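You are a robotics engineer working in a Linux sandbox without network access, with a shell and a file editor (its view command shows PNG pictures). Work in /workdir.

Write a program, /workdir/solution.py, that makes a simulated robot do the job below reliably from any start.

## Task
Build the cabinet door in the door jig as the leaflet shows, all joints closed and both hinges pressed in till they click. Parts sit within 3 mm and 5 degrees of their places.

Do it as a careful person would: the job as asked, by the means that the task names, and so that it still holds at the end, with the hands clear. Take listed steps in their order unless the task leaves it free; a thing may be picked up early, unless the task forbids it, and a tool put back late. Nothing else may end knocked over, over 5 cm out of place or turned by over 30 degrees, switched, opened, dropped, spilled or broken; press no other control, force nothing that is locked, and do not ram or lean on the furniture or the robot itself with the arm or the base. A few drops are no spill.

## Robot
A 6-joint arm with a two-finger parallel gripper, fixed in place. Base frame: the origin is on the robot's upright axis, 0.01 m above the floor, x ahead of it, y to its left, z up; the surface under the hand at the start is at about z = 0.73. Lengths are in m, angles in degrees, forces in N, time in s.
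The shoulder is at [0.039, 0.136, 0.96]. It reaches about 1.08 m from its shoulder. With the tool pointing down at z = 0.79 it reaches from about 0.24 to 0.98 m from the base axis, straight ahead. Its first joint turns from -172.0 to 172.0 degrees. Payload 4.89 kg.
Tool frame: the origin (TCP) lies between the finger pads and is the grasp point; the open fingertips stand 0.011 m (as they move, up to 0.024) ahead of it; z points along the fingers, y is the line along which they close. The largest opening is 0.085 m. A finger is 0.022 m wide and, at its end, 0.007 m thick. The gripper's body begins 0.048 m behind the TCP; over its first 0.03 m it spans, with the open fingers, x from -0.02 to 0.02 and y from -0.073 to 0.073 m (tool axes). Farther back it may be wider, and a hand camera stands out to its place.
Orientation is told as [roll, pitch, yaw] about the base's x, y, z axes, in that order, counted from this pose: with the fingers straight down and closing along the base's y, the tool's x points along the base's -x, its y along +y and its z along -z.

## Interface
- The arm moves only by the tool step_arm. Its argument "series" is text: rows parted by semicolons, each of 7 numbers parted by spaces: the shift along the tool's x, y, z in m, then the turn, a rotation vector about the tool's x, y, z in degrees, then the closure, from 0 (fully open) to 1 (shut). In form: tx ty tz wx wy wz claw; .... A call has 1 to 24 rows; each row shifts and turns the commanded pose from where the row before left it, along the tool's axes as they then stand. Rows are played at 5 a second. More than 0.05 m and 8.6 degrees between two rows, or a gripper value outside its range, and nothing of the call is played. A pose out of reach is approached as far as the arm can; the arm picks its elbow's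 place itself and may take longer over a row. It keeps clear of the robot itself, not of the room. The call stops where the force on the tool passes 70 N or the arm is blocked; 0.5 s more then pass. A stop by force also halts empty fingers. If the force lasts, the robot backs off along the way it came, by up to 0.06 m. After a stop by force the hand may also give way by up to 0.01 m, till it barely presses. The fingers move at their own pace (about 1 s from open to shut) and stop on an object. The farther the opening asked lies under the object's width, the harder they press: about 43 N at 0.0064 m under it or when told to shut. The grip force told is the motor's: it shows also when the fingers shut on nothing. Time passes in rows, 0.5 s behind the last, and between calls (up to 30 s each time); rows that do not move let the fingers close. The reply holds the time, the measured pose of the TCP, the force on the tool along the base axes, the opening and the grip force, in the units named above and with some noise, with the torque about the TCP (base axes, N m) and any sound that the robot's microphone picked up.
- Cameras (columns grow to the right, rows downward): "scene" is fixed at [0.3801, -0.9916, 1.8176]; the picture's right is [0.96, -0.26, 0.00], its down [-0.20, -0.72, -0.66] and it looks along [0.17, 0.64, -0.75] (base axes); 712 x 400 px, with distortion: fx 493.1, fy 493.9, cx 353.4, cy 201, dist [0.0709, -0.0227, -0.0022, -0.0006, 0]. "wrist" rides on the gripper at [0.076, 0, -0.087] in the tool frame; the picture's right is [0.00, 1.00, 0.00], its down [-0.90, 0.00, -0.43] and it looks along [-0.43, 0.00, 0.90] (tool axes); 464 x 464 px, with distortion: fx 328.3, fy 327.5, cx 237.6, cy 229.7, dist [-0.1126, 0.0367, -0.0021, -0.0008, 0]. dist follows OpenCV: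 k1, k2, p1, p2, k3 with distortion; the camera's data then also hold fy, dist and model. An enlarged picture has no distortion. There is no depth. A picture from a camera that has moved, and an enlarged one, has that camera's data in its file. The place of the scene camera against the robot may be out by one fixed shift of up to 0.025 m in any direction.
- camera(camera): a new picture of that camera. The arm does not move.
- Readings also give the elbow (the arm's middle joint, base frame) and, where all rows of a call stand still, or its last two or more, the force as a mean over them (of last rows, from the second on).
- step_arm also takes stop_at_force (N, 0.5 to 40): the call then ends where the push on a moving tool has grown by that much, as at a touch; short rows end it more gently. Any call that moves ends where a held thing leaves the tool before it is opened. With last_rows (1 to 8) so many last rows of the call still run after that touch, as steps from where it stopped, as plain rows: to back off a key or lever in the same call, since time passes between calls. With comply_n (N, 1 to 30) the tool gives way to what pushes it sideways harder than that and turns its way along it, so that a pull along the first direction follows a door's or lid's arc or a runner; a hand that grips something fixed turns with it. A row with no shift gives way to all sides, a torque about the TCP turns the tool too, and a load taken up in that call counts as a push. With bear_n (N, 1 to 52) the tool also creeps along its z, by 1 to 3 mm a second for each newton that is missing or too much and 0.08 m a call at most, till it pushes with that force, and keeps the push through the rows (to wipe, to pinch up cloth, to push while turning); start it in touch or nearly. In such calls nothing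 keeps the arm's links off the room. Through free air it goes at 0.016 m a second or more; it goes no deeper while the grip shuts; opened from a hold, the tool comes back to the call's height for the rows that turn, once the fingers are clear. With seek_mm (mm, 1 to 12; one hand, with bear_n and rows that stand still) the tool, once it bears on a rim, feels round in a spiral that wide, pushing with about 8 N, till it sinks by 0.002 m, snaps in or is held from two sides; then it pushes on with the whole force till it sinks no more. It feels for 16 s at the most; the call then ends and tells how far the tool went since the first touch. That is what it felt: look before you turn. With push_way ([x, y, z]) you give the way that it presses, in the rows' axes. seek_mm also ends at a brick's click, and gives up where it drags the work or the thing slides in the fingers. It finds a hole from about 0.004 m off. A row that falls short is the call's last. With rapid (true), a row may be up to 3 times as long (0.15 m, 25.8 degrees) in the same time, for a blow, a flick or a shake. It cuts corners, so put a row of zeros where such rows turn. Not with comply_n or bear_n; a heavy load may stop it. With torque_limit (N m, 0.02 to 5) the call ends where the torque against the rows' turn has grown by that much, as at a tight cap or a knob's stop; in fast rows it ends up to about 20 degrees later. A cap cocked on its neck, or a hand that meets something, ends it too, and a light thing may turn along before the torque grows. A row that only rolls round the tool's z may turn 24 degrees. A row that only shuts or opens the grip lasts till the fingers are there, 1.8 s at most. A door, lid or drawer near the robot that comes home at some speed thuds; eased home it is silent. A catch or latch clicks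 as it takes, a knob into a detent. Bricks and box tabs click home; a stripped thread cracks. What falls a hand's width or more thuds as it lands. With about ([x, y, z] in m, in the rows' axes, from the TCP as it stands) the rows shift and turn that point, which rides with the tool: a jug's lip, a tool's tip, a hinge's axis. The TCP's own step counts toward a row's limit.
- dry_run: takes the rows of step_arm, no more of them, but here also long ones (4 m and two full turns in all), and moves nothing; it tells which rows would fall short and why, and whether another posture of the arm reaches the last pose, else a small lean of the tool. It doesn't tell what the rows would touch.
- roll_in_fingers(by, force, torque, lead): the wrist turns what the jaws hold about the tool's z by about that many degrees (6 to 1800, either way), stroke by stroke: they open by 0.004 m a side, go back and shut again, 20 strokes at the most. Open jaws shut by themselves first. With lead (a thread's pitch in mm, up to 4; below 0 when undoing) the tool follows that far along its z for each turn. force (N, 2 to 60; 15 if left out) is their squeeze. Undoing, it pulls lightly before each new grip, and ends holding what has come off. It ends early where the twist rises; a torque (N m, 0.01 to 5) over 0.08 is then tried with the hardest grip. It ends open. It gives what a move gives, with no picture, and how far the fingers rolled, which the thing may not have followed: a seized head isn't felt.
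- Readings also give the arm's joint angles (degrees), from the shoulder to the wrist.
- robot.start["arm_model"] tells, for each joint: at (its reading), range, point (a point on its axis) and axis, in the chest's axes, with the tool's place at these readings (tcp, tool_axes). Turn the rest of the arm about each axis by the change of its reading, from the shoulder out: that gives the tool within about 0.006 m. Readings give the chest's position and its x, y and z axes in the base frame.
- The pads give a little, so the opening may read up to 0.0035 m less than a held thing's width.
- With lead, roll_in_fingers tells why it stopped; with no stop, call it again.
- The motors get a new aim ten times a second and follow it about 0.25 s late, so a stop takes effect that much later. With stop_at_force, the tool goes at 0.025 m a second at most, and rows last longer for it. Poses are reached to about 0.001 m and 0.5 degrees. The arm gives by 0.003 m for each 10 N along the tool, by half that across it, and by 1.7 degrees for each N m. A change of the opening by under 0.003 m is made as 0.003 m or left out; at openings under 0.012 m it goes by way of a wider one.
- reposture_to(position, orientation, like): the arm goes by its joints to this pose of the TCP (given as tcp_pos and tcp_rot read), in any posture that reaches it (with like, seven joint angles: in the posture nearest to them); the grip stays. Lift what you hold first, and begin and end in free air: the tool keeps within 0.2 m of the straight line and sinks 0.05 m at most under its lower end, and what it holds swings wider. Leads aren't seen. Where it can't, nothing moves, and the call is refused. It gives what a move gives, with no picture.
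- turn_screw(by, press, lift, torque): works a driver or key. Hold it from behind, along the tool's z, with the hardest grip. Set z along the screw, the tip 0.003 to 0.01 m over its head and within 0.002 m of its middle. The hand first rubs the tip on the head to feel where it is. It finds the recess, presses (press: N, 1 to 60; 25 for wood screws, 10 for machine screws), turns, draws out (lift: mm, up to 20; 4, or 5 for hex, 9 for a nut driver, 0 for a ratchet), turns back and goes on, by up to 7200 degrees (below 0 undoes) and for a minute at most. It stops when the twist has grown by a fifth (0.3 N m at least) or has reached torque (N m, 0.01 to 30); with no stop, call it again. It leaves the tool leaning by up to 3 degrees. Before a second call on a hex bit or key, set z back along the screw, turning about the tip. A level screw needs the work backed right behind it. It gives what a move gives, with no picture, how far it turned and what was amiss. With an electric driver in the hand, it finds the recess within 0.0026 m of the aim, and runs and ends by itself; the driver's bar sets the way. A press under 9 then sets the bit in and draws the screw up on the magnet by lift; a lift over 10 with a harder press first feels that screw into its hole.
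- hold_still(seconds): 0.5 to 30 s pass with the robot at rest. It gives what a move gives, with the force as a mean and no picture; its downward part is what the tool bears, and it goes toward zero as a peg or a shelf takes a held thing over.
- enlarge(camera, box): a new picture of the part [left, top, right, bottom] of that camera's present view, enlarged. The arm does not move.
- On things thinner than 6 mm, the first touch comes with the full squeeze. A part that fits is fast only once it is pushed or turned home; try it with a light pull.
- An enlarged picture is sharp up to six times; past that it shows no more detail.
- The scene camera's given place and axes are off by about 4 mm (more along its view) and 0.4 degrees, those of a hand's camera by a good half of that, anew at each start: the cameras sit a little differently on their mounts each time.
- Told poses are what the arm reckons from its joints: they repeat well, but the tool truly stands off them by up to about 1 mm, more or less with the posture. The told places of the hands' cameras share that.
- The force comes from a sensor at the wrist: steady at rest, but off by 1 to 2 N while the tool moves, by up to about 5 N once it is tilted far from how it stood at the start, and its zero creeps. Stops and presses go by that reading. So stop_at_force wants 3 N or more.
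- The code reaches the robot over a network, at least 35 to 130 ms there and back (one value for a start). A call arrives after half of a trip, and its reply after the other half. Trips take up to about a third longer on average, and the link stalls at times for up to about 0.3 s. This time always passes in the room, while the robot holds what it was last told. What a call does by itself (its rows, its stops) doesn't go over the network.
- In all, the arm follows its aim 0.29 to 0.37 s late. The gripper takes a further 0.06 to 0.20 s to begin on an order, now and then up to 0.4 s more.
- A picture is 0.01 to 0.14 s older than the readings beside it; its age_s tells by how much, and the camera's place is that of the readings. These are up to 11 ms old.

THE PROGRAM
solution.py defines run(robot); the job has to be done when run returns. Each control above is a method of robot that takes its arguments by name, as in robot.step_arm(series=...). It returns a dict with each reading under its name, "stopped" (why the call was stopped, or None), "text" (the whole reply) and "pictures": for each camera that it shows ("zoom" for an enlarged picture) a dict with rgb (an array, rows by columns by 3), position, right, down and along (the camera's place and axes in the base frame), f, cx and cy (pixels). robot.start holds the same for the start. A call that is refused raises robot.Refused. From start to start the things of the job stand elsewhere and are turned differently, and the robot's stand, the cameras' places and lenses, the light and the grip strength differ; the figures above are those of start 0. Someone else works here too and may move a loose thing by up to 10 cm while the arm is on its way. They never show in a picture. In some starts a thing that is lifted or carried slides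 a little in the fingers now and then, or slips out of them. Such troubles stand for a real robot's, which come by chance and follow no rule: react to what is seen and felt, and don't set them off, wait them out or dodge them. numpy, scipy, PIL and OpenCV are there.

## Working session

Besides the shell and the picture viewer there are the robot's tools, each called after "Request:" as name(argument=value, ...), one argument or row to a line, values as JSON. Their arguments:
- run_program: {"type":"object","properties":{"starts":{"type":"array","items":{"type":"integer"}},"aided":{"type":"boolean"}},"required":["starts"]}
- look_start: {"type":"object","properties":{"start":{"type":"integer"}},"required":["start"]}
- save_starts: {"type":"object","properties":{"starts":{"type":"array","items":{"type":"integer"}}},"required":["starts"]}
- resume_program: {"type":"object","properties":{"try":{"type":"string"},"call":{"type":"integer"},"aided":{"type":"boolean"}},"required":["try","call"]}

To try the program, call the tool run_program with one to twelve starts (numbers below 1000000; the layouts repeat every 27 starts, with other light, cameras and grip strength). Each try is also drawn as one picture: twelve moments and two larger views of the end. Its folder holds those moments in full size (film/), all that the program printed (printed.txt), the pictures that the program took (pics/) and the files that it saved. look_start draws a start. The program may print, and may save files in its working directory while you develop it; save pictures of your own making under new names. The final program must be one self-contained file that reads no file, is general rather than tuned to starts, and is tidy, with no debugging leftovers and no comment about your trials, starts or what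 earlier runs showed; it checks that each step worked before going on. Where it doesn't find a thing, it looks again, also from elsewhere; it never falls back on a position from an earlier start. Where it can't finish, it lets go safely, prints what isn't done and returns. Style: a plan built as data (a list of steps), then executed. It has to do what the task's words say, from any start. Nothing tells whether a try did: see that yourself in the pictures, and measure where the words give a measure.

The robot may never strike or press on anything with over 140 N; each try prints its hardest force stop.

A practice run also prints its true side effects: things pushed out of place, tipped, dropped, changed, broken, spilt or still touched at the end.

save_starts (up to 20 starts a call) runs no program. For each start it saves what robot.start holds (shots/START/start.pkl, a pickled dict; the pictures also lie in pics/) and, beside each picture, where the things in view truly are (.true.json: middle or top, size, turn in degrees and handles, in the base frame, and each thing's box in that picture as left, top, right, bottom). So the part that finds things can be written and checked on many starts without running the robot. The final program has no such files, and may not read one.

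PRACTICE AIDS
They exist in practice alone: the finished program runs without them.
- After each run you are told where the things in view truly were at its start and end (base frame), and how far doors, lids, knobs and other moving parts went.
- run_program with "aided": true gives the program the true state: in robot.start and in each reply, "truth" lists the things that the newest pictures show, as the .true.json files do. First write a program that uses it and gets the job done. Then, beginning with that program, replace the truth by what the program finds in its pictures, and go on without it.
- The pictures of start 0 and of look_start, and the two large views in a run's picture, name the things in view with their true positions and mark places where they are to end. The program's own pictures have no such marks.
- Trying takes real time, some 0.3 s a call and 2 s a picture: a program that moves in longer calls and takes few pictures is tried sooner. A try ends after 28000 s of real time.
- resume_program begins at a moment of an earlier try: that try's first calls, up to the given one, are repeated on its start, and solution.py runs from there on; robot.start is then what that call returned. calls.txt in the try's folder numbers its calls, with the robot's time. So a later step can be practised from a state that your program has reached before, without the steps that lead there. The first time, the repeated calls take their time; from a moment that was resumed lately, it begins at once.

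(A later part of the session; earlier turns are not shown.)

```bash
cd /workdir && cat src/h_bench.py src/i_grips.py
```

```text
# ---------------------------------------------------------------- the bench

COARSE = (8, 7, 6, 5, 4, 3, 2.5, 2, 1.5)
FINE = (3, 2.5, 2, 1.5, 1, 0.8, 0.6, 0.5)
FIXED = spread(1e-4, 1e-5)
STANDING = spread((10, 10, 0.4), (0.1, 0.1, 6))
PARTS = PLAIN_STILE, HINGE_STILE, END_RAIL, CENTER_RAIL, SLAT, HINGE
FURNITURE = JIG, RAIL_BLOCK, SLAT_BLOCK, SLAT_ROW
SIDE_STAND = -1
BENCH_AREA = (0.33, -0.9), (1.25, 0.72)
WORK_SPACE = block(300, 1150, 2)
SWEEP = ([(0.62, y, 0, 8) for y in (0.34, 0.08, -0.18, -0.44)] + [(0.83, y, 0, -6) for y in (-0.44, -0.18, 0.08, 0.34)]
         + [(0.7, y, 75, -4) for y in (0.38, 0.16, -0.06, -0.3)] + [(0.72, y, -85, -4) for y in (-0.5, -0.26, -0.02, 0.22)]
         + [(0.72, y, -160, -4) for y in (0.1, -0.14)])


def bench_colour(views):
    return np.median(np.vstack([view.rgb[view.clear][::7] for view in views]), axis=0)


def believable(shape):
    """The likeness from which a thing counts as seen."""
    return {HINGE: 0.42, JIG: 0.3, LEAFLET: 0.15, SLAT_BLOCK: 0.15, SLAT: 0.42}.get(shape, 0.5)


def gazing(point, distance, yaw, pitch):
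    """The tool pose that has the point amid the part of the picture that the fingers leave free."""
    camera = tool_down(yaw, pitch) @ CAMERA
    ray = unit(camera[:3, 2] - 0.2 * camera[:3, 1])
    return pose(camera[:3, :3], point - distance * ray) @ inv(CAMERA)


class Bench:
    """What stands where, and the looking and travelling that keep this knowledge fresh."""

    def __init__(self, robot):
        self.robot, self.arm, self.eye = robot, Arm(robot), Eye()
        self.things, self.level = [], 0.8
        self.side_camera = camera_pose(robot.start["pictures"]["scene"])
        self.tint = self.side_tint = self.jig = self.area = self.grip = self.last_seen = None
        self.stands = itertools.count()

    def all(self, *shapes):
        return [thing for thing in self.things if thing.shape in shapes]

    def loose(self, *shapes):
        return [thing for thing in self.all(*shapes) if thing.seat is None]

    @property
    def held(self):
        return next((thing for thing in self.things if thing.held), None)

    def room(self, without=(), extra=()):
        things = [thing for thing in self.things if not thing.held and thing not in without]
        return Room(self.arm.kinematics, self.level, things + list(extra))

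    def overhang(self, points):
        """How far these points stand out of the area that is known to be bench."""
        return (points[:, :2] @ self.area[:, :2].T + self.area[:, 2]).max()

    def check_hold(self):
        if "left the tool" in self.arm.reading["text"]:
            self.arm.wait(4)
        if self.held and self.arm.gap < self.grip.width * 0.6 - 1.5 * MM:
            self.lose(self.held, "slipped out of the fingers")

    def travel(self, goal):
        """Go to a tool pose by a free way; what is held stays over the bench if it can."""
        arm, thing = self.arm, self.held
        ways = self.room().routes(arm.aim, goal, arm.gap, boxes_of(thing) if thing else None)
        way = next(ways, None)
        if way is None:
            raise Setback("there is no free way for the arm")
        if thing:
            way = next((way for way in itertools.chain([way], itertools.islice(ways, 12))
                        if self.overhang(np.array([apply(T, thing.middle) for T in way])) < 0), way)
            way = [between(arm.aim, way[0], 0.35), *way[:-1], between([arm.aim, *way][-2], goal, 0.65), goal]
        arrived = arm.play(way, rest=2)
        self.check_hold()
        if not arrived:
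            raise Setback(f"the arm was stopped on its way ({arm.reading['stopped']})")

    def stand_clear(self):
        self.travel(moved(tool_down(), (0.42, 0.15, 1.15)))

    # ---- pictures

    def frame(self, name, camera, points, border):
        """The box of a camera's picture that holds these points, with a border of some pixels."""
        lens = self.robot.start["pictures"][name]
        size = np.array(lens["rgb"].shape[1::-1])
        local = apply(inv(camera), points)
        flat = np.clip(local[:, :2] / np.maximum(local[:, 2:], 0.02), -0.56 * size / lens["f"], 0.56 * size / lens["f"])
        square = (flat ** 2).sum(1, keepdims=True)
        pixels = lens["f"] * flat * (1 + lens["dist"][0] * square + lens["dist"][1] * square ** 2) + (lens["cx"], lens["cy"])
        half = size * np.clip(((np.ptp(pixels, axis=0) / 2 + border) / size).max(), 1 / 12, 1 / 2)
        middle = np.clip((pixels.min(0) + pixels.max(0)) / 2, half, size - half)
        return [int(v) for v in (*(middle - half), *(middle + half))]

    def snap(self, *subjects):
        """Views of the hand camera: the whole picture, and one enlarged on each set of points that it shows."""
        def view_of(box):
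            view = HandView(self.robot.enlarge(camera="wrist", box=box)["pictures"]["zoom"], stand, self.arm.gap)
            if self.tint is not None:
                view.develop(self.tint)
            return view

        stand, side = next(self.stands), len(self.robot.start["pictures"]["wrist"]["rgb"])
        whole = view_of([0, 0, side, side])
        camera = self.eye.camera(whole)
        frames = [self.frame("wrist", camera, points, 14) for points in subjects
                  if np.abs(whole.project(apply(inv(camera), points.mean(0))) - whole.centre).max() < side / 2]
        return [whole] + [view_of(box) for box in frames if box[2] - box[0] < 0.82 * side]

    def side_view(self, points):
        """A view of the fixed camera, enlarged on these points."""
        arm, box = self.arm, self.frame("scene", self.side_camera, points, 14)
        view = SideView(self.robot.enlarge(camera="scene", box=box)["pictures"]["zoom"], SIDE_STAND, arm.gap,
                        self.side_camera, arm.at, arm.kinematics.balls(arm.angles))
        if self.side_tint is None:
            self.side_tint = bench_colour([view])
        view.develop(self.side_tint)
        return view

    def sweep(self, turned=0):
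        """Views of the whole bench from high above."""
        self.arm.opening = OPEN
        views = []
        for x, y, yaw, pitch in SWEEP:
            tool = gazing((x, y, 0.74), 0.43, yaw + turned, pitch)
            if self.room().clearance(tool, OPEN) > 0.01:
                self.travel(tool)
                views += self.snap()
        return views

    def stands_for(self, thing, count, distance, sides=()):
        """Tool poses that show the thing from well apart, if possible also from the given sides."""
        room, options = self.room(), []
        marks = apply(thing.pose, evenly(thing.shape.skin, 30))
        others = [(inv(other.pose), other) for other in self.things
                  if other is not thing and np.linalg.norm(other.middle - thing.middle) < other.shape.radius + distance]
        for yaw, pitch in itertools.product(range(-150, 151, 30), (22, 5, -15, -32)[:3 + bool(len(sides))]):
            for reach in (distance, distance + 0.08, distance + 0.16):
                tool = gazing(thing.middle, reach, yaw, pitch)
                eye = (tool @ CAMERA)[:3, 3]
                ray = unit(thing.middle - eye)
                if room.clearance(tool, OPEN) > 0.02:
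                    hidden = np.zeros(len(marks), bool)
                    for back, other in others:
                        hidden |= other.shape.hides(apply(back, eye), apply(back, marks))
                    options.append((tool, ray, 2 * hidden.mean() + 2 * (reach - distance), self.arm.kinematics.angles(tool)))
                    break
        chosen, rays, q = [], [], self.arm.angles
        for side in [*sides, *[np.zeros(3)] * count][:min(count, len(options))]:
            def cost(option):
                parted = min([np.linalg.norm(option[1] - ray) for ray in rays], default=0)
                return option[2] + 2 * option[1] @ side - 2 * min(parted, 0.75) + np.abs(option[3] - q).max() / 250
            tool, ray, _, q = options.pop(min(range(len(options)), key=lambda i: cost(options[i])))
            chosen.append(tool)
            rays.append(ray)
        return chosen

    def look_at(self, thing, count=2, distance=0.25, sides=(), enlarged=True):
        stands, views = self.stands_for(thing, count, distance, sides), []
        while stands:
            turns = [np.abs(self.arm.kinematics.angles(tool) - self.arm.angles).max() for tool in stands]
            self.travel(stands.pop(int(np.argmin(turns))))
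            if self.arm.gap < OPEN - 2 * MM:
                self.arm.set_opening(OPEN)
            views += self.snap(*[thing.corners] * enlarged)
        return views

    # ---- finding

    def showing(self, thing, views, scene, least=0.15, most=8):
        """Those views that show the thing best, and at least this share of it."""
        def shown(view):
            share = self.eye.unhidden(view, thing, marks, scene).mean()
            return (share > least) * share / np.linalg.norm(self.eye.camera(view)[:3, 3] - thing.middle)

        marks = evenly(thing.shape.skin, 40)
        shares = [shown(view) for view in views]
        return [views[i] for i in np.argsort(shares)[::-1][:most] if shares[i] > 0]

    def fitted(self, shape, place, views, reaches=COARSE, instead=None, leeway=spread(10, 6)):
        """A thing fitted from this pose and its likeness, which is nil where it would lie inside another."""
        thing, scene = Thing(shape, place), [other for other in self.things if other is not instead]
        views, wanted = self.showing(thing, views, scene), min(3, len(views))
        self.eye.fit([thing], views, scene, reaches, {thing: STANDING if shape in FURNITURE else leeway})
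        sunk = -box_gap(boxes_of(thing), self.room(without=[instead, *self.all(LEAFLET)]).all)
        return thing, self.eye.likeness(thing, views, scene) * (sunk < overlap_allowed(shape)) * min(1, len(views) / wanted)

    def likeliest(self, evidence, views, shapes, count=10, **search):
        """The thing of these shapes that the views bear out best, or None."""
        tried = [self.fitted(shape, T, views) for shape in shapes for T in evidence.guesses(shape, count, **search)]
        thing, likeness = max(tried, key=lambda pair: pair[1], default=(None, 0))
        return thing if thing and likeness > believable(thing.shape) else None

    def evidence(self, views):
        evidence = Evidence(self.eye, views, *BENCH_AREA, self.level)
        for thing in self.things:
            if thing.seat is None or thing.shape is PLAIN_STILE:
                evidence.erase(thing)
        return evidence

    def find_level(self, views):
        """The bench's height and, roughly, the camera's seat, from the hinge stile that lies flat on the bench."""
        postures = [shift(z=lift) @ resting_poses(HINGE_STILE)[0] for lift in np.arange(0, 0.07, Evidence.LAYER)]
        tried = []
        for place in Evidence(self.eye, views, *BENCH_AREA, 0.705, 17).guesses(HINGE_STILE, 4, postures):
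            for end_for_end in (0, 180):
                eye, stile = Eye(), Thing(HINGE_STILE, place @ turn(Y, end_for_end))
                eye.fit([stile], views, [], (12, 12, 10) + COARSE, {stile: spread(10, (0.3, 6, 0.3))}, learn_mount=True)
                tried.append((eye.likeness(stile, views, []), eye, stile))
        likeness, eye, stile = max(tried, key=lambda item: item[0], default=(0, None, None))
        if likeness < believable(HINGE_STILE):
            raise Setback("the bench was not found")
        self.eye, self.level = eye, stile.middle[2] - 9.5 * MM

    def missing(self):
        return [shape for shape, count in KIT.items() if len(self.all(shape)) < count]

    def add_rack(self, row, views):
        """Add the slat block and its slats. The row found may be out by a slot: its end slats tell."""
        def ends_seen(place):
            return min(self.fitted(SLAT, place @ RACK_SLOTS[i], views, COARSE[3:])[1] for i in (0, -1))

        place = max((row.pose @ shift(y=slots * 36 * MM) for slots in (0, 1, -1)), key=ends_seen)
        self.things += [Thing(SLAT_BLOCK, place)] + [Thing(SLAT, place @ slot) for slot in RACK_SLOTS]

    def find_missing(self, views):
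        """Add what the views show of the things not found yet. Returns the names of needed ones still missing."""
        evidence = self.evidence(views)
        if SLAT_BLOCK in self.missing() and (row := self.likeliest(evidence, views, [SLAT_ROW], 8, postures=resting_poses(SLAT_ROW))):
            self.add_rack(row, views)
        searches = [([shape], {"count": 5, "postures": resting_poses(shape)[:1]}) for shape in (HINGE_STILE, PLAIN_STILE, JIG, RAIL_BLOCK)]
        searches += [([LEAFLET], {"count": 4, "postures": resting_poses(LEAFLET), "yaws": (-135, -45)}), ([HINGE_STILE, PLAIN_STILE], {})]
        searches += [([END_RAIL, CENTER_RAIL], {}), ([HINGE], {"count": 20}), ([SLAT], {"count": 20})]
        searches += [([shape], {"count": 20, "postures": fallen_poses(shape)}) for shape in PARTS]
        for shapes, search in searches:
            while thing := self.likeliest(evidence, views, [shape for shape in shapes if shape in self.missing()], **search):
                self.things.append(thing)
                evidence.erase(thing)
        return [shape.name for shape in self.missing() if shape not in (LEAFLET, RAIL_BLOCK)]

    def forget_moved(self, views):
        """Forget the loose things that the views ought to show and do not."""
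        for thing in self.loose(*PARTS, RAIL_BLOCK):
            if len(self.showing(thing, views, [other for other in self.things if other is not thing], least=0.6)) > 1:
                if self.fitted(thing.shape, thing.pose, views, FINE, instead=thing)[1] < 0.5 * believable(thing.shape):
                    self.things.remove(thing)

    def lose(self, thing, why):
        """Strike a part off, to be looked for again about where it was."""
        self.things.remove(thing)
        self.last_seen = apply(thing.place(self.arm.at), thing.shape.middle)
        raise Setback(f"the {thing.shape.name} {why}")

    def find_again(self):
        """Look for lost parts: round where one was last seen, then all over the bench."""
        spot = Thing(HINGE, shift(*self.last_seen[:2], self.level + 0.02))
        for look in (lambda: self.look_at(spot, 5, 0.36, enlarged=False), self.sweep, lambda: self.sweep(turned=35)):
            views = look()
            self.forget_moved(views)
            missing = self.find_missing(views)
            if not missing:
                self.last_seen = None
                return
        raise GiveUp("not found again: " + ", ".join(missing))

    def orient_jig(self, views):
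        """Turn the jig's frame so that its label, which marks the hinge side, lies toward -Y."""
        strip = np.array([(x, y, 0) for x in range(-62, 63, 4) for y in (-40, -28)]) * MM

        def whiteness(T):
            shares = [np.zeros(5)]
            for view in views:
                pixels = view.project(apply(inv(self.eye.camera(view)) @ T, strip))
                shares.append(sample(view.colours, pixels[None])[0, view.shows(pixels), GREY])
            return np.concatenate(shares).mean()

        self.jig.pose = max((self.jig.pose, self.jig.pose @ turn(Z, 180)), key=whiteness)

    def calibrate(self, views):
        """Learn the camera's seat and the bench's height from the large things, seen from all round."""
        large = self.all(JIG, PLAIN_STILE, HINGE_STILE, RAIL_BLOCK, END_RAIL, CENTER_RAIL)
        self.eye.fit(large, views, self.things, FINE, learn_mount=True)
        feet = [2 * thing.middle[2] - np.sort(thing.corners[:, 2])[-4:].mean()
                for thing in self.all(PLAIN_STILE, HINGE_STILE, RAIL_BLOCK)]
        self.level = float(np.median(feet))
        self.jig.pose = shift(*self.jig.pose[:2, 3], self.level + 12 * MM) @ turn(Z, heading(self.jig.pose[:3, 0]))
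        self.eye.fit([self.jig], views, self.things, FINE, {self.jig: spread((2, 2, 0.05), (0.01, 0.01, 1))})
        slats = self.all(SLAT)
        self.eye.fit(slats, views, self.things, COARSE[3:], {slat: spread((4, 1, 1), 0.3) for slat in slats})

    def calibrate_side(self):
        """Learn where the fixed camera truly stands, from the things that the hand camera has found."""
        marks = self.all(JIG, PLAIN_STILE, HINGE_STILE, RAIL_BLOCK, END_RAIL, CENTER_RAIL) + self.all(SLAT)[::3]
        fixed = dict.fromkeys(marks, FIXED)

        def tried(camera, views, reaches):
            for view in views:
                view.told = camera
            camera = camera @ self.eye.fit(marks, views, self.things, reaches, fixed, sway=spread(12, 0.4))[SIDE_STAND]
            for view in views:
                view.told = camera
            return np.mean([self.eye.support(mark, views, self.things) for mark in marks]), camera

        wide = [self.side_view(np.vstack([thing.corners for thing in self.all(JIG, HINGE_STILE)]))]
        starts = [self.side_camera @ shift(x, y) for x, y in itertools.product(np.linspace(-0.03, 0.03, 5), repeat=2)]
        _, self.side_camera = max((tried(start, wide, (12, 10, 8, 6, 4, 3)) for start in starts), key=lambda pair: pair[0])
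        subjects = [self.all(*shapes) for shapes in ([JIG], [HINGE_STILE, PLAIN_STILE], [SLAT], [RAIL_BLOCK, CENTER_RAIL])]
        close = [self.side_view(np.vstack([thing.corners for thing in things])) for things in subjects]
        _, self.side_camera = tried(self.side_camera, close, FINE)

    def identify(self, views):
        self.tint = bench_colour(views)
        for view in views:
            view.develop(self.tint)
        self.find_level(views)
        return self.find_missing(views)

    def survey(self):
        """Find the jig and every part."""
        self.things, self.level = [], 0.8
        views = self.sweep()
        if self.identify(views):
            views += self.sweep(turned=35)
            if missing := self.find_missing(views):
                raise Setback("not found: " + ", ".join(missing))
        self.jig, = self.all(JIG)
        self.jig.seat = SEATS["jig"]
        along = self.jig.pose[:3, 0]
        ends = [apply(self.jig.pose, block((end * 70, end * 220), (-110, 45), (0, 30)).corners) for end in (1, -1)]
        for tool in sorted(self.stands_for(self.jig, 3, 0.34, (along, -along)), key=lambda T: -self.arm.kinematics.angles(T)[5]):
            self.travel(tool)
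            views += self.snap(*ends)
        self.orient_jig(views)
        self.calibrate(views)
        self.stand_clear()
        self.calibrate_side()
        corners = np.vstack([thing.corners for thing in self.things] + [self.jig.middle + WORK_SPACE.corners])
        self.area = ConvexHull(corners[corners[:, 2] < self.level + 0.03, :2]).equations


# ---------------------------------------------------------------- grips

Grip = namedtuple("Grip", "tool width inward cost")


def pinches(middle, size, closing, inward, offsets, tilts, depths):
    """Grips on a bar (mm), each with the tool's pose in the part's frame.

    The fingers close along one of the bar's axes and come in along another, tilted about the first.
    Offsets along the third axis, tilts and depths come as {value: cost}.
    """
    width, lengthwise = np.abs(closing) @ size * MM, np.abs(np.cross(closing, inward))
    grips = []
    for offset, tilt, depth, side in itertools.product(offsets, tilts, depths, (1, -1)):
        sine, cosine = np.sin(np.radians(tilt)), np.cos(np.radians(tilt))
        along = cosine * inward + sine * lengthwise
        tip = middle + offset * lengthwise + (depth - 11 * abs(sine) - np.abs(inward) @ size / 2) * inward
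        axes = np.c_[np.cross(side * closing, along), side * closing, along]
        tool = pose(axes, tip * MM - finger_reach(width) * along)
        grips.append(Grip(tool, width, inward, offsets[offset] + tilts[tilt] + depths[depth]))
    return grips


def either_way(costs):
    return {sign * value: cost for value, cost in costs.items() for sign in (1, -1)}


@functools.lru_cache(maxsize=None)
def grips_for(shape):
    """All grips on the shape, the best first."""
    origin, grips = np.zeros(3), []
    for way in (1, -1):
        if shape in (PLAIN_STILE, HINGE_STILE):
            size, tilts = (390, 19, 50), either_way({0: 0, 20: 1})
            grips += pinches(origin, size, Y, way * Z, either_way({30: 0, 0: 1, 50: 2}), tilts, {22: 0, 14: 1})
            grips += pinches(origin, size, Z, way * Y, either_way({0: 0, 30: 0.2, 50: 2}), tilts, {12: 0})
        elif shape in (END_RAIL, CENTER_RAIL):
            size = (np.ptp(shape.corners[:, 0]) / MM, 19, 144)
            offsets, tilts = either_way({0: 0, 20: 0.2, 40: 0.8, 58: 2}), either_way({45: 0, 30: 0.1, 15: 0.2, 0: 0.2, 60: 1})
            grips += pinches(origin, size, X, way * Y, offsets, tilts, {16.5: 0, 12: 2, 7: 5, 5: 7})
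            grips += pinches(origin, size, Y, way * X, offsets, tilts, {28: 0, 16: 1.5})
        elif shape is SLAT:
            size = (139, 6, 39.5)
            grips += pinches(origin, size, Y, way * Z, either_way({0: 0, 20: 2}), either_way({0: 0, 25: 3}), {16: 0, 11: 1})
            grips += pinches(origin, size, Z, way * Y, either_way({0: 0, 20: 0.5, 38: 2}), either_way({0: 0, 25: 2}), {11: 0, 4.5: 1})
        else:
            arm, size = np.array([0, -37, 8.5]), (17.5, 51, 13.9)
            tilts = {45: 0, 30: 0.5, 60: 0.5, 15: 1, 0: 1.5, -15: 2, -30: 2.5, -45: 3}
            grips += pinches(arm, size, X, way * Z, {10: 0, 0: 0.5, -10: 1.5}, tilts, {16: 0, 12: 1})
    if shape is HINGE:
        grips += pinches(arm, size, X, Y, {0: 0}, either_way({0: 1, 20: 0.5, 40: 0}), {32: 0})
    return sorted(grips, key=lambda grip: grip.cost)
```

```bash
cd /workdir && cat src/j_hands.py
```

```text
# ---------------------------------------------------------------- taking and putting

Hold = namedtuple("Hold", "grip twin opening start goal cost")
SMALL_PARTS = END_RAIL, CENTER_RAIL, SLAT, HINGE
ROUND_THE_DOOR = Shape("room to work on the door", PALE, [block(440, (-70, 400), (-12, 250))], spacing=60)
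SLIDES = ([(size * np.sin(way), size * np.cos(way), 0) for size in (5, 10) for way in np.arange(8) * np.pi / 4]
          + [(0, down, side * angle) for down in (0, 5) for side in (1, -1) for angle in (4, 9, 16)])


class Worker(Bench):
    """Takes loose parts up, keeps an eye on them in the hand and puts them down."""

    def __init__(self, robot):
        super().__init__(robot)
        self.taken_from = self.in_hand = self.last_support = self.doubted = None
        self.rack_drawn, self.laid_aside = 0.0, []

    # ---- choosing a hold

    def way_in(self, room, place, grip):
        """(cost, opening, pose to start from) for taking a part at this place, or None."""
        tool = place @ grip.tool
        if tool[2, 2] > -0.3 or room.clearance(tool, grip.width) < 1.2 * MM:
            return None
        for cost, spare in enumerate((18, 12, 8, 5)):
            opening = grip.width + spare * MM
            for back in (-tool[:3, 2], -place[:3, :3] @ grip.inward, Z):
                path = [moved(tool, back * distance) for distance in (0, 0.015, 0.035, 0.06)]
                if room.passes(path, opening + 2 * MM, None, 1.2 * MM):
                    return cost + self.strain(tool), opening, path[-1]
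        return None

    def strain(self, tool):
        """Grows from 0 as the arm nears the limits of its joints."""
        kinematics = self.arm.kinematics
        q = kinematics.angles(tool)
        return 2 * ramp(np.minimum(q - kinematics.low, kinematics.high - q), 10, 0).sum()

    def best_hold(self, thing, goal_for=lambda grip: (0, None), place=None, limit=np.inf, extra=()):
        """The best way to take the thing, or None. goal_for(grip) gives (cost, the thing's goal) or None."""
        room, place = self.room([thing], extra), thing.pose if place is None else place
        best = None
        for grip in grips_for(thing.shape):
            if grip.cost >= limit:
                break
            ending = goal_for(grip)
            for twin in thing.shape.twins if ending and grip.cost + ending[0] < limit else ():
                entry = self.way_in(room, place @ twin, grip)
                if entry and grip.cost + entry[0] + ending[0] < limit:
                    limit = grip.cost + entry[0] + ending[0]
                    best = Hold(grip, twin, *entry[1:], ending[1], limit)
        return best

    def free_places(self, thing):
        """Poses in which the thing would lie well clear of all else on the bench: the two handiest for each turn."""
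        rack, = self.all(SLAT_BLOCK)
        reserved = [Thing(SLAT_BLOCK, rack.pose @ shift(y=y)) for y in (-0.15, 0.15)] + [Thing(ROUND_THE_DOOR, self.jig.pose)]
        others, places = self.room([thing], reserved).things, []
        postures = resting_poses(thing.shape)[{HINGE: slice(3), SLAT: slice(1, 2)}.get(thing.shape, slice(1))]
        for posture, yaw in itertools.product(postures, range(0, 360, 30)):
            turned, spots = turn(Z, yaw) @ shift(*-apply(posture, thing.shape.middle)[:2]) @ posture, []
            for x, y in itertools.product(np.arange(0.45, 0.9, 0.035), np.arange(-0.6, 0.6, 0.035)):
                place = moved(turned, (x, y, self.level))
                if self.overhang(apply(place, thing.shape.corners)) < 0 and (gap := box_gap(boxes_of(thing, place), others)) > 0.015:
                    spots.append((np.linalg.norm(place[:3, 3] - thing.middle) - 12 * gap + 2 * abs(np.hypot(x, y) - 0.68), place))
            places += [place for _, place in sorted(spots, key=lambda pair: pair[0])[:8:7]]
        return places

    def onto(self, thing, places):
        """The goal_for of best_hold for putting the thing down at one of these (cost, place)."""
        room = self.room(without=[thing])

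        def goal_for(grip):
            for cost, place in places:
                if entry := self.way_in(room, place, grip):
                    return cost + entry[0], place
            return None

        return goal_for

    def covering(self, shape, place, but=None):
        """The loose small parts that are in the way of lifting a shape from this place, the highest first."""
        def blocks(other):
            gaps = [box_gap(boxes((shape.solids, moved(place, up * MM * Z))), boxes_of(other)) for up in (0, 6, 14, 25, 45)]
            return min(gaps) < min(gaps[0], 0) - 2 * MM

        return sorted((other for other in self.loose(*SMALL_PARTS) if other is not but and blocks(other)), key=lambda other: -other.middle[2])

    # ---- taking

    def refresh(self, thing):
        """Look at a loose part from close by."""
        shape = thing.shape
        sides = (thing.pose[:3, 0], -thing.pose[:3, 0]) if shape is END_RAIL else ()
        views = self.look_at(thing, 2, max(0.2, 1.6 * shape.radius), sides)
        places = [thing.pose, thing.pose @ turn(Z, 180)] if shape is END_RAIL and not thing.groove_seen else [thing.pose]
        tried = [self.fitted(shape, place, views, reaches, instead=thing) for place in places for reaches in (FINE, COARSE + FINE[4:])]
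        found, likeness = max(tried, key=lambda pair: pair[1])
        if likeness < believable(shape):
            self.lose(thing, "is not where it was")
        thing.pose = found.pose
        if shape is END_RAIL:
            self.note_groove(thing, self.eye.groove_true(thing, views, self.things))

    @staticmethod
    def note_groove(rail, evidence):
        """Add up what speaks for the side of an end rail's groove, and change sides if more speaks against it."""
        if rail.groove_seen + evidence < 0:
            rail.pose = rail.pose @ turn(Z, 180)
        rail.groove_seen = abs(rail.groove_seen + evidence)

    def touch_down(self, way):
        """Bring the fingertips just onto what a thin part lies on."""
        arm = self.arm
        arm.wait()
        free = arm.force
        for _ in range(4):
            arm.go(moved(arm.aim, 1.2 * MM * way), rest=2)
            if (free - arm.force) @ way > 1.5:
                return

    def grasp(self, thing, hold):
        arm, grip, shape = self.arm, hold.grip, thing.shape
        thing.pose = thing.pose @ hold.twin
        arm.opening = hold.opening
        self.travel(hold.start)
        found, likeness = self.fitted(shape, thing.pose, self.snap(), FINE, instead=thing, leeway=spread(0.7, 0.5))
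        if likeness > 0.7 * believable(shape) and mismatch(shape, found.pose, thing.pose) < 4 * MM:
            thing.pose = found.pose
        elif thing is not self.doubted:
            self.doubted = thing
            raise Setback(f"the {shape.name} is not seen under the fingers")
        self.doubted = None
        tool = thing.pose @ grip.tool
        arm.go(between(arm.aim, tool, 0.4))
        if not arm.go(tool, 4 * MM, rest=1, stop_at_force=10) and apart(arm.at, tool)[0] > 2 * MM:
            arm.go(hold.start)
            raise Setback(f"the fingers met something beside the {shape.name}")
        if shape is SLAT and grip.width > 0.02:
            self.touch_down(tool[:3, 2])
        arm.set_opening(0)
        if not -4 * MM < arm.gap - grip.width < 2 * MM:
            arm.set_opening(max(hold.opening, arm.gap + 4 * MM))
            arm.go(hold.start)
            raise Setback(f"the fingers missed the {shape.name}")
        self.grip, self.taken_from = grip, thing.pose
        thing.pose, thing.held = inv(arm.at) @ thing.pose, True
        thing.pose = self.in_hand = moved(thing.pose, -Y * (thing.pose @ grip.tool)[1, 3])
        self.last_support = 1.0

    def take(self, thing, hold):
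        self.grasp(thing, hold)
        arm, room, load = self.arm, self.room(), boxes_of(thing)
        path = []
        for height in (0, 3, 8, 16, 30, 45, 55, *range(70, 220, 15)):
            clearance = room.clearance(tool := moved(arm.aim, height * MM * Z), arm.gap, load)
            if height > 3 and clearance < -0.02:
                break
            path.append(tool)
            if height >= 55 and clearance > 3 * MM:
                break
        arm.play(path)
        self.check_hold()

    # ---- holding

    def bands(self):
        """The held part's edge points in sight, parted into bands of the picture that are worth enlarging."""
        thing, camera = self.held, CAMERA @ self.eye.mount
        points = thing.shape.points[~thing.shape.hides(apply(inv(thing.pose), camera[:3, 3]), thing.shape.points)]
        local = apply(inv(camera) @ thing.pose, points)
        flat = local[:, :2] / np.maximum(local[:, 2:], 0.01)
        seen = np.abs(flat).max(1) < 0.68
        points, rows = points[seen], flat[seen, 1]
        count = np.ceil(np.ptp(rows) / 0.5)
        band = np.minimum((rows - rows.min()) * count // np.ptp(rows), count - 1)
        return [apply(thing.place(self.arm.at), points[band == i]) for i in np.unique(band)]

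    def sight_held(self, views):
        """Measure how the part sits in the fingers; it may have slid or turned between the pads."""
        thing, closing = self.held, np.abs(self.grip.tool[:3, 1])
        scene = [other for other in self.things if other is not thing]
        pads = shift(z=15 * MM)

        def tried(x, z, angle):
            start = shift(x * MM, 0, z * MM) @ pads @ turn(Y, angle) @ inv(pads) @ self.in_hand
            trial = Thing(thing.shape, start, held=True)
            self.eye.fit([trial], views, scene, FINE, {trial: spread(2 - 1.4 * closing, 0.3 + 1.2 * closing)})
            support = self.eye.joint_support(trial, views, scene)
            return support - 0.005 * np.linalg.norm((x, z, angle)), support, start, trial.pose

        tries = [tried(0, 0, 0)]
        if tries[0][1] < self.last_support - 0.06:
            tries += [tried(*slide) for slide in SLIDES]
        _, self.last_support, self.in_hand, thing.pose = max(tries, key=lambda result: result[0])

    def held_corners(self):
        return apply(self.arm.at, self.held.corners)

    # ---- putting down

    def let_go(self, spare=10 * MM):
        """Open the fingers and draw them back."""
        thing, arm = self.held, self.arm
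        thing.pose, thing.held = arm.at @ thing.pose, False
        arm.set_opening(min(OPEN, max(self.grip.width, arm.gap) + spare))
        arm.play([arm.aim @ shift(z=-back * MM) for back in (4, 10, 18, 30, 50)], rest=2)

    def put_down(self, place):
        thing, arm = self.held, self.arm
        self.travel(moved(place, 0.04 * Z) @ inv(thing.pose))
        self.sight_held(self.snap() + [self.side_view(self.held_corners())])
        arm.go(moved(place, 0.016 * Z) @ inv(thing.pose), 0.015, rest=2)
        arm.feed(-Z, [(10, 3), (10, 1.5)], 5)
        self.check_hold()
        self.let_go()

    def racked(self):
        """The slats that stand in the slat block."""
        rack, = self.all(SLAT_BLOCK)
        return [slat for slat in self.loose(SLAT) if box_gap(boxes_of(slat), boxes_of(rack)) < -9 * MM]

    def slide_rack(self):
        """Draw the slat block near while some of its slats are out of reach, and slide it back afterwards."""
        rack, = self.all(SLAT_BLOCK)
        slats = self.racked()
        inward = -rack.pose[:3, 1] * np.sign(rack.pose[:3, 1] @ rack.middle)

        def in_reach(drawn, spare):
            tools = [moved(tool_down(heading(rack.pose[:3, 0]) % 180), slat.middle + (drawn - self.rack_drawn) * inward + 0.03 * Z)
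                     for slat in slats]
            return all(self.arm.kinematics.angles(tool, -spare) is not None for tool in tools)

        if not slats or in_reach(self.rack_drawn, 6) and (self.rack_drawn < 0.01 or not in_reach(0, 8)):
            return
        length = next((drawn for drawn in np.arange(0, 0.15, 0.01) if in_reach(drawn, 10 if drawn else 8)), 0.15) - self.rack_drawn
        handle = max(slats, key=lambda slat: slat.middle @ inward)
        self.refresh(handle)
        hold = self.best_hold(handle)
        if hold is None:
            raise Setback("the slat block cannot be slid along")
        self.grasp(handle, hold)
        before = self.arm.at[:3, 3]
        self.arm.feed(inward * np.sign(length), [(abs(length) / MM, 5)], 25)
        self.arm.go(moved(self.arm.aim, -2 * MM * inward * np.sign(length)))
        gone = (self.arm.at[:3, 3] - before) @ inward
        self.let_go()
        self.rack_drawn += gone
        for thing in {rack, *slats} - {handle}:
            thing.pose = moved(thing.pose, gone * inward)
        views = self.look_at(rack, 2, 0.33)
        self.eye.fit(slats, views, self.things, COARSE, {slat: spread((5, 3, 0.5), (0.3, 0.3, 2)) for slat in slats})
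        if np.median([self.eye.likeness(slat, views, self.things) for slat in slats]) < believable(SLAT):
            self.lose(handle, "did not take its block along")
```

```bash
cd /workdir && cat src/k_build.py src/l_plan.py
```

```text
# ---------------------------------------------------------------- building

HOVER = 5
FAIR_COST = 6
LEANS = np.arange(-3.6, 3.7, 0.2)
DOOR = Shape("room for the door", PALE, [block(400, 40, (0, 250))], spacing=30)


class Builder(Worker):
    """Puts the parts into their seats."""

    def __init__(self, robot):
        super().__init__(robot)
        self.target = None

    def seated(self, name):
        return next((thing for thing in self.things if thing.seat is SEATS[name]), None)

    # ---- fetching

    def coast(self, seat, grip_tool, gap, room):
        """How far (mm) before the seat the hand has to stop with this grip, or None if that is too far."""
        place, way = self.jig.pose @ seat.pose, self.jig.pose[:3, :3] @ seat.way
        for left in (*np.arange(0, seat.coast, 4), seat.coast):
            last = moved(place, -way * left * MM) @ grip_tool
            beyond = moved(last, way * (4 if left < seat.coast else 0) * MM)
            if room.passes([beyond, last @ shift(z=-0.025), last @ shift(z=-0.05)], gap + 5 * MM, None, 1 * MM):
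                return left
        return None

    def into(self, seat, thing):
        """The goal_for of best_hold for a seat. Grips that keep the joint out of the camera's sight cost more."""
        place, way = self.jig.pose @ seat.pose, self.jig.pose[:3, :3] @ seat.way
        joint = apply(self.jig.pose, np.mean(list(seat.joints.values()), 0) * MM)
        room, known = self.room(without=[thing]), {}

        def judged(grip):
            hovers = [moved(place, -way * (seat.stroke + out) * MM) @ grip.tool for out in (HOVER, 25)]
            left = self.coast(seat, grip.tool, grip.width, room) if room.passes(hovers, grip.width, None, 2 * MM) else None
            if left is None:
                return None
            sight = unit(apply(inv(hovers[0] @ CAMERA), joint))[1]
            if seat.shape in (PLAIN_STILE, HINGE_STILE, HINGE):
                blind = grip.tool[:3, 0] @ grip.tool[:3, 3] > 0.01
            else:
                blind = ramp(sight, 0.3, 0.5) + ramp(-sight, 0.45, 0.6)
            return self.strain(hovers[0]) + 3 * blind + left / 100, place

        def goal_for(grip):
            if id(grip) not in known:
                known[id(grip)] = judged(grip)
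            return known[id(grip)]

        return goal_for

    def hold_aside(self, thing, limit):
        """A hold for laying the thing where it can be taken for its seat at a cost under the limit, or None.

        With no limit, a place from which it has to be laid aside once more will also do.
        """
        goals = [self.into(seat, thing) for seat in SEATS.values() if seat.shape is thing.shape and not self.seated(seat.name)]
        places = self.free_places(thing)
        for _ in range(1 if limit < np.inf else 3):
            holds = [[self.best_hold(thing, goal_for, place, limit=2 * FAIR_COST) for goal_for in goals] for place in places]
            rated = [(np.mean([hold.cost if hold else 2 * FAIR_COST for hold in row]), place)
                     for row, place in zip(holds, places) if any(row)]
            goals = [self.onto(thing, sorted((pair for pair in rated if pair[0] < limit), key=lambda pair: pair[0]))]
            if hold := self.best_hold(thing, goals[0]):
                return hold
        return None

    def move_aside(self, thing, limit=np.inf, waiting=()):
        """(part, hold) for laying the thing aside, or for first laying aside what hinders that; or None."""
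        hindering = self.covering(thing.shape, thing.pose, but=thing)
        if not set(hindering) - set(waiting) and thing.shape in SMALL_PARTS and self.laid_aside.count(thing) < 4:
            if hold := self.hold_aside(thing, limit):
                return thing, hold
        gaps = {other: box_gap(boxes_of(thing), boxes_of(other)) for other in self.loose(*SMALL_PARTS) if other is not thing}
        for other in hindering + [other for other in sorted(gaps, key=gaps.get) if gaps[other] < 0.02]:
            if other not in waiting and (move := self.move_aside(other, waiting=(thing, *waiting))):
                return move
        return None

    def door_gap(self, part):
        return box_gap(boxes_of(part), boxes((DOOR.solids, self.jig.pose)), 0.1)

    def cramped(self, part):
        """Whether the part lies where the door will stand, or so near it that the hand would not get at it."""
        gap = self.door_gap(part)
        return gap < 0 or gap < 0.1 and not self.best_hold(part, limit=3, extra=[Thing(DOOR, self.jig.pose)])

    def best_part(self, seat):
        """(part, hold) for the seat. Parts in the door's way go first, then stray slats, then the far ones."""
        def rank(choice):
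            part, hold = choice
            urgency = 0 if part.shape is not SLAT else 20 * np.linalg.norm(part.middle[:2]) if part in self.racked() else 30
            return hold.cost - urgency - 40 * (self.door_gap(part) < 0)

        holds = [(part, self.best_hold(part, self.into(seat, part))) for part in self.loose(seat.shape)
                 if not self.covering(part.shape, part.pose, but=part)]
        return min((choice for choice in holds if choice[1]), key=rank, default=(None, None))

    def next_move(self, seat):
        """(part, hold, the seat it goes to or None for aside) for the next thing to do toward filling the seat."""
        for other in sorted(self.loose(*SMALL_PARTS), key=lambda other: -other.middle[2]):
            if other.shape is not seat.shape and other not in self.racked() and self.cramped(other):
                if move := self.move_aside(other):
                    return *move, None
        part, hold = self.best_part(seat)
        cost = hold.cost if hold else np.inf
        for other in self.loose(seat.shape) if cost > FAIR_COST else ():
            if move := self.move_aside(other, cost - 1.5):
                return *move, None
        for target in [seat, *DETOURS.get(seat.shape, ())]:
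            part, hold = (part, hold) if target is seat else self.best_part(target)
            if hold:
                return part, hold, target
        return self.lose(self.loose(seat.shape)[0], "cannot be gripped as it lies")

    def fetch(self, seat):
        """Take a part for the seat, after laying aside what is in the way or lies awkwardly."""
        if seat.shape is SLAT:
            self.slide_rack()
        seen = []
        for _ in range(30):
            thing, hold, self.target = self.next_move(seat)
            if thing not in seen:
                self.refresh(thing)
                seen.append(thing)
                continue
            self.take(thing, hold)
            if self.target:
                return
            self.laid_aside.append(thing)
            self.put_down(hold.goal)
            seen.clear()
        raise Setback(f"no {seat.shape.name} came to lie handy")

    # ---- lining up

    def aim_for(self, seat):
        """Where the seat is now, by the parts that receive it."""
        frames = [self.seated(name).pose @ inv(SEATS[name].pose) for name in seat.joints]
        if len(frames) == 1:
            return frames[0] @ seat.pose
        drawn = np.array(list(seat.joints.values())) * MM
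        errors = np.array([apply(inv(self.jig.pose) @ T, point) for T, point in zip(frames, drawn)]) - drawn
        slant = np.polyfit(drawn[:, 0], errors[:, 1], 1)[0]
        errors[:, 1] -= slant * (drawn[:, 0] - seat.pose[0, 3])
        return self.jig.pose @ shift(*(errors.min(0) + errors.max(0)) / 2) @ seat.pose @ turn(Z, np.degrees(slant))

    def sight_door(self, views):
        """Fit the frame built so far, and set the fixed camera's view right against the hand camera's.

        Returns what turns true poses into those that the arm reckons in this posture.
        """
        built = [thing for thing in self.things if thing.seat and thing.shape not in (SLAT, HINGE)]
        leeway = {thing: spread((0.7, 0.45, 0.2), 0.12) for thing in built} | {self.jig: FIXED}

        def lean_by(degrees):
            for thing in self.things:
                if thing.seat and thing is not self.jig:
                    thing.pose = self.jig.pose @ turn(X, degrees) @ thing.seat.pose
            return sum(self.eye.support(thing, views, self.things) for thing in built if thing.shape is HINGE_STILE)

        lean_by(max(LEANS, key=lean_by) if self.seated("hinge stile") else 0)
        off = self.eye.fit(built, views, self.things, FINE, leeway, sway=spread(0.6, 0.1))
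        camera, side = self.eye.camera(views[0]), views[-1]
        reckoned = camera @ inv(off[views[0].stand]) @ inv(camera)
        side.told = reckoned @ side.told @ off[SIDE_STAND]
        return reckoned

    def line_up(self, seat, nudge):
        """Bring the held part just before its seat, seeing it with the parts that receive it. Returns its goal."""
        thing, arm = self.held, self.arm
        way = self.jig.pose[:3, :3] @ seat.way
        drawn = np.array(list(seat.joints.values())) * MM
        tips = apply(inv(seat.pose), drawn + seat.way * seat.stroke * MM)
        tolerance = (0.8 if seat.shape is SLAT else 0.45) * MM
        for attempt in range(5):
            joints = [apply(self.jig.pose, point + block(50, 24, 40).corners) for point in drawn]
            views = self.snap(*self.bands(), *joints) + [self.side_view(np.vstack([self.held_corners(), *joints]))]
            place = self.sight_door(views) @ self.aim_for(seat) @ nudge
            self.sight_held(views)
            if seat.shape is END_RAIL and self.eye.groove_true(thing, views, self.things) < -0.5:
                self.put_back()
                self.note_groove(thing, -thing.groove_seen - 1)
                raise Setback("the rail was held with its groove outward")
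            hover = moved(place, -way * (seat.stroke + HOVER) * MM)
            miss = apply(hover, tips) - apply(thing.place(arm.at), tips)
            aside = np.linalg.norm(np.cross(miss, way), axis=1).max()
            if aside < tolerance * (1 + attempt / 3) and np.abs(miss @ way).max() < 1.5 * MM:
                break
            arm.settle(hover @ inv(thing.pose), apply(thing.pose, tips), way, 0.7 * tolerance)
            self.check_hold()
        return place

    # ---- joining

    def lower(self, seat, nudge):
        """Try to slide the held part down into its seat. True if it may be let go."""
        thing, arm = self.held, self.arm
        place = self.line_up(seat, nudge)
        start, force, torque = arm.aim, arm.force, arm.torque
        coast = self.coast(seat, inv(thing.pose), self.grip.width, self.room())
        coast = seat.coast if coast is None else coast

        def left():
            return (thing.place(arm.at)[2, 3] - place[2, 3]) / MM

        length = left() - coast + (0 if coast else 4)
        entry = min(length, HOVER + 6)
        landing = 0 if coast else 8
        arm.feed(-Z, [(entry, 1.5), (length - entry - landing, 4), (landing, 1.5)], 4 if seat.coast else 8)
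        arm.wait()
        self.check_hold()
        hangs_free = np.linalg.norm(arm.force - force) < 3 and np.linalg.norm(arm.torque - torque) < 0.2
        if left() < coast + 2 and (hangs_free or not coast):
            return True
        arm.go(start, 6 * MM, rest=2)
        return False

    def press(self, seat, nudge):
        """Try to push the held hinge into its bore till it clicks, following the door as it leans back."""
        thing, arm, way = self.held, self.arm, self.jig.pose[:3, 1]
        tip = shift(y=seat.stroke * MM)
        lead = nudge @ shift(z=0.4 * MM) @ tip @ turn(X, -3.5) @ inv(tip)
        place = self.line_up(seat, lead)
        start, force, arm.heard = arm.aim, arm.force, ""

        def push():
            return (force - arm.force) @ way

        def advance(length):
            gone = ((arm.aim @ thing.pose)[:3, 3] - (start @ thing.pose)[:3, 3]) @ way + length * MM
            arm.go(moved(start @ thing.pose @ turn(X, -0.11 * push()), way * gone) @ inv(thing.pose), 2 * MM)

        arm.feed(way, [(42, 1.5)], 5)
        if (thing.place(arm.at)[:3, 3] - place[:3, 3]) @ way > 10 * MM:
            for _ in range(24):
                if "snap" in arm.heard or push() > 48 or arm.gap < 2 * MM:
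                    break
                advance(3)
        for _ in range(20):
            if push() < 1.5:
                break
            advance(-np.clip(push() / 2, 2.5, 6))
        self.check_hold()
        if "snap" in arm.heard:
            upright = self.jig.pose @ seat.pose
            upright[2, 3] = (place @ inv(lead))[2, 3]
            arm.go(upright @ inv(thing.pose), 2 * MM, rest=2, stop_at_force=8)
            return True
        arm.go(start, 3 * MM, rest=2)
        return False

    def install(self, name):
        """Fetch a part for this seat, join it and see that it sits there."""
        seat = SEATS[name]
        if not self.seated(name):
            if self.held and not self.target:
                self.put_down(self.taken_from)
            if not self.held:
                self.fetch(seat)
            thing, target, way = self.held, self.target, self.jig.pose[:3, :3] @ seat.way
            self.travel(moved(self.jig.pose @ target.pose, -way * (target.stroke + 25) * MM) @ inv(thing.pose))
            join = self.press if seat.shape is HINGE else self.lower
            if not any(join(target, nudge) for nudge in nudges(seat)):
                self.put_back()
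                raise Setback(f"the {name} would not go in")
            self.let_go(5 * MM if abs(self.arm.at[2, 1]) > 0.7 else 12 * MM)
            thing.seat, thing.pose = seat, self.jig.pose @ seat.pose
        self.inspect(self.seated(name))

    def put_back(self):
        """Put the held part down where it came from; a slat is laid flat on free bench."""
        thing, places = self.held, [self.taken_from]
        if thing is None:
            return
        if thing.shape is SLAT:
            places = [place @ turn(X, roll) for place in self.free_places(thing) for roll in (0, 55, -55)]
            places = [laid(SLAT, place, self.level) for place in places]
        room = self.room()
        self.put_down(next((place for place in places if self.way_in(room, place, self.grip)), self.taken_from))

    # ---- checking

    def door_views(self, thing):
        """Views of both cameras on a part of the door, with the frame round it."""
        views = self.look_at(thing, 1, max(0.22, 1.6 * thing.shape.radius), [-self.jig.pose[:3, 1]])
        joints = apply(self.jig.pose, np.array(list(thing.seat.joints.values())) * MM)
        return views + [self.side_view(np.vstack([thing.corners, joints]))]

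    def inspect(self, thing):
        """See that the part sits in its seat. One that stands short of it counts as loose again."""
        seat, target, self.target = thing.seat, self.target or thing.seat, None
        views, scene = self.door_views(thing), [other for other in self.things if other is not thing]
        judge = self.eye.likeness if thing.shape is SLAT else self.eye.joint_support
        thing.seat = None
        reckoned = self.sight_door(views)

        def tried(place):
            trial = Thing(thing.shape, reckoned @ place)
            self.eye.fit([trial], views, scene, FINE, {trial: spread((0.3 if thing.shape is SLAT else 1.5, 1.5, 1.5), 1)})
            return judge(trial, views, scene), trial.pose

        home, way = self.aim_for(seat), self.jig.pose[:3, :3] @ seat.way
        trials = [tried(home)] + [tried(moved(self.aim_for(target), -short * MM * way)) for short in np.arange(0, target.stroke + 4, 4)]
        at_home = max([likeness for likeness, place in trials if mismatch(thing.shape, place, reckoned @ home) < 3.5 * MM], default=0)
        elsewhere, place = max(trials, key=lambda pair: pair[0])
        if elsewhere < (0.25 if thing.shape is SLAT else 0.42):
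            self.lose(thing, "is not in its seat")
        if at_home < elsewhere - 0.1:
            thing.pose = place
            raise Setback(f"the {seat.name} has to be set in anew")
        thing.seat = seat

    def true_up(self):
        """Stand the door upright between the fingers and press its joints closed."""
        arm, stile = self.arm, self.seated("hinge stile")
        stile.pose = self.jig.pose @ stile.seat.pose
        hold = self.best_hold(stile, lambda grip: (0, None) if abs(grip.tool[0, 3]) < MM else None)
        if hold is None:
            raise Setback("the hand cannot get at the top of the door")
        arm.opening = 0.055
        self.travel(hold.start)
        arm.go(stile.pose @ hold.grip.tool, 4 * MM, rest=1, stop_at_force=10)
        for opening in (0.04, 0.03, 0.025, 0):
            arm.set_opening(opening)
        arm.feed(-Z, [(15, 1.5)], 20)
        arm.wait()
        arm.go(moved(arm.aim, 0.3 * MM * max(arm.force[2], 0) * Z), 2 * MM, rest=2)
        for opening in (0.022, 0.026, 0.04):
            arm.set_opening(opening)
        arm.go(hold.start, 0.01)

    def check_door(self):
        """See that the door stands upright with its joints closed; its top tells."""
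        stile = self.seated("hinge stile")
        views = self.door_views(stile)
        reckoned = self.sight_door(views)
        seen = Thing(HINGE_STILE, reckoned @ stile.pose)
        self.eye.fit([seen], views, [other for other in self.things if other is not stile], COARSE[3:] + FINE, {seen: spread(3, 1)})
        off = mismatch(HINGE_STILE, seen.pose, reckoned @ self.jig.pose @ stile.seat.pose)
        if off > 2 * MM:
            self.true_up()
            raise Setback(f"the top of the door stood {off / MM:.1f} mm out and was trued up")

    # ---- setbacks

    def recover(self):
        """Get into a state from which a step can be tried again."""
        self.arm.wait(3)
        self.check_hold()
        if self.last_seen is None:
            return
        seat = self.target and SEATS[self.target.name]
        if seat and np.linalg.norm((self.last_seen - apply(self.jig.pose @ seat.pose, seat.shape.middle))[:2]) < 0.012:
            fallen_in = Thing(seat.shape, self.jig.pose @ seat.pose)
            fallen_in.seat, self.last_seen = seat, None
            self.things.append(fallen_in)
        else:
            self.find_again()


def nudges(seat):
    """Small changes of the aim, in the part's frame, to try one after the other."""
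    across = np.cross(seat.way, X)
    steps = [1.5 * across, -1.5 * across, 2 * X, -2 * X, 3 * across, -3 * across]
    if seat.shape is PLAIN_STILE:
        steps = [2 * X, -2 * X, 4 * X, -4 * X, *steps[:2]]
    turns = [turn(Z, 0.6), turn(Z, -0.6)] if seat.shape is HINGE_STILE else []
    return [np.eye(4), np.eye(4), *turns, *[shift(*step * MM) for step in steps]]


# ---------------------------------------------------------------- the plan

Step = namedtuple("Step", "title action arguments")
TRIES = 10
PLAN = [
    Step("find the jig and the parts", Builder.survey, ()),
    *[Step(f"fit the {name}", Builder.install, (name,)) for name in list(SEATS)[1:]],
    Step("check the door", Builder.check_door, ()),
    Step("take the hand away", Builder.stand_clear, ()),
]
RETREAT = [Step("put down what is held", Builder.put_back, ()), PLAN[-1]]


def carry_out(builder, step, tries):
    """True once the step has worked."""
    for attempt in range(tries):
        try:
            if attempt:
                builder.recover()
            step.action(builder, *step.arguments)
            return True
        except (Setback, GiveUp, builder.robot.Refused) as why:
            print(f"{step.title}: {why}")
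            if isinstance(why, GiveUp):
                break
    return False


def run(robot):
    builder = Builder(robot)
    for index, step in enumerate(PLAN):
        if not carry_out(builder, step, TRIES):
            for last_step in RETREAT:
                carry_out(builder, last_step, 1)
            print("Not done: " + "; ".join(left.title for left in PLAN[index:]))
            return
    print("The door is built.")
```

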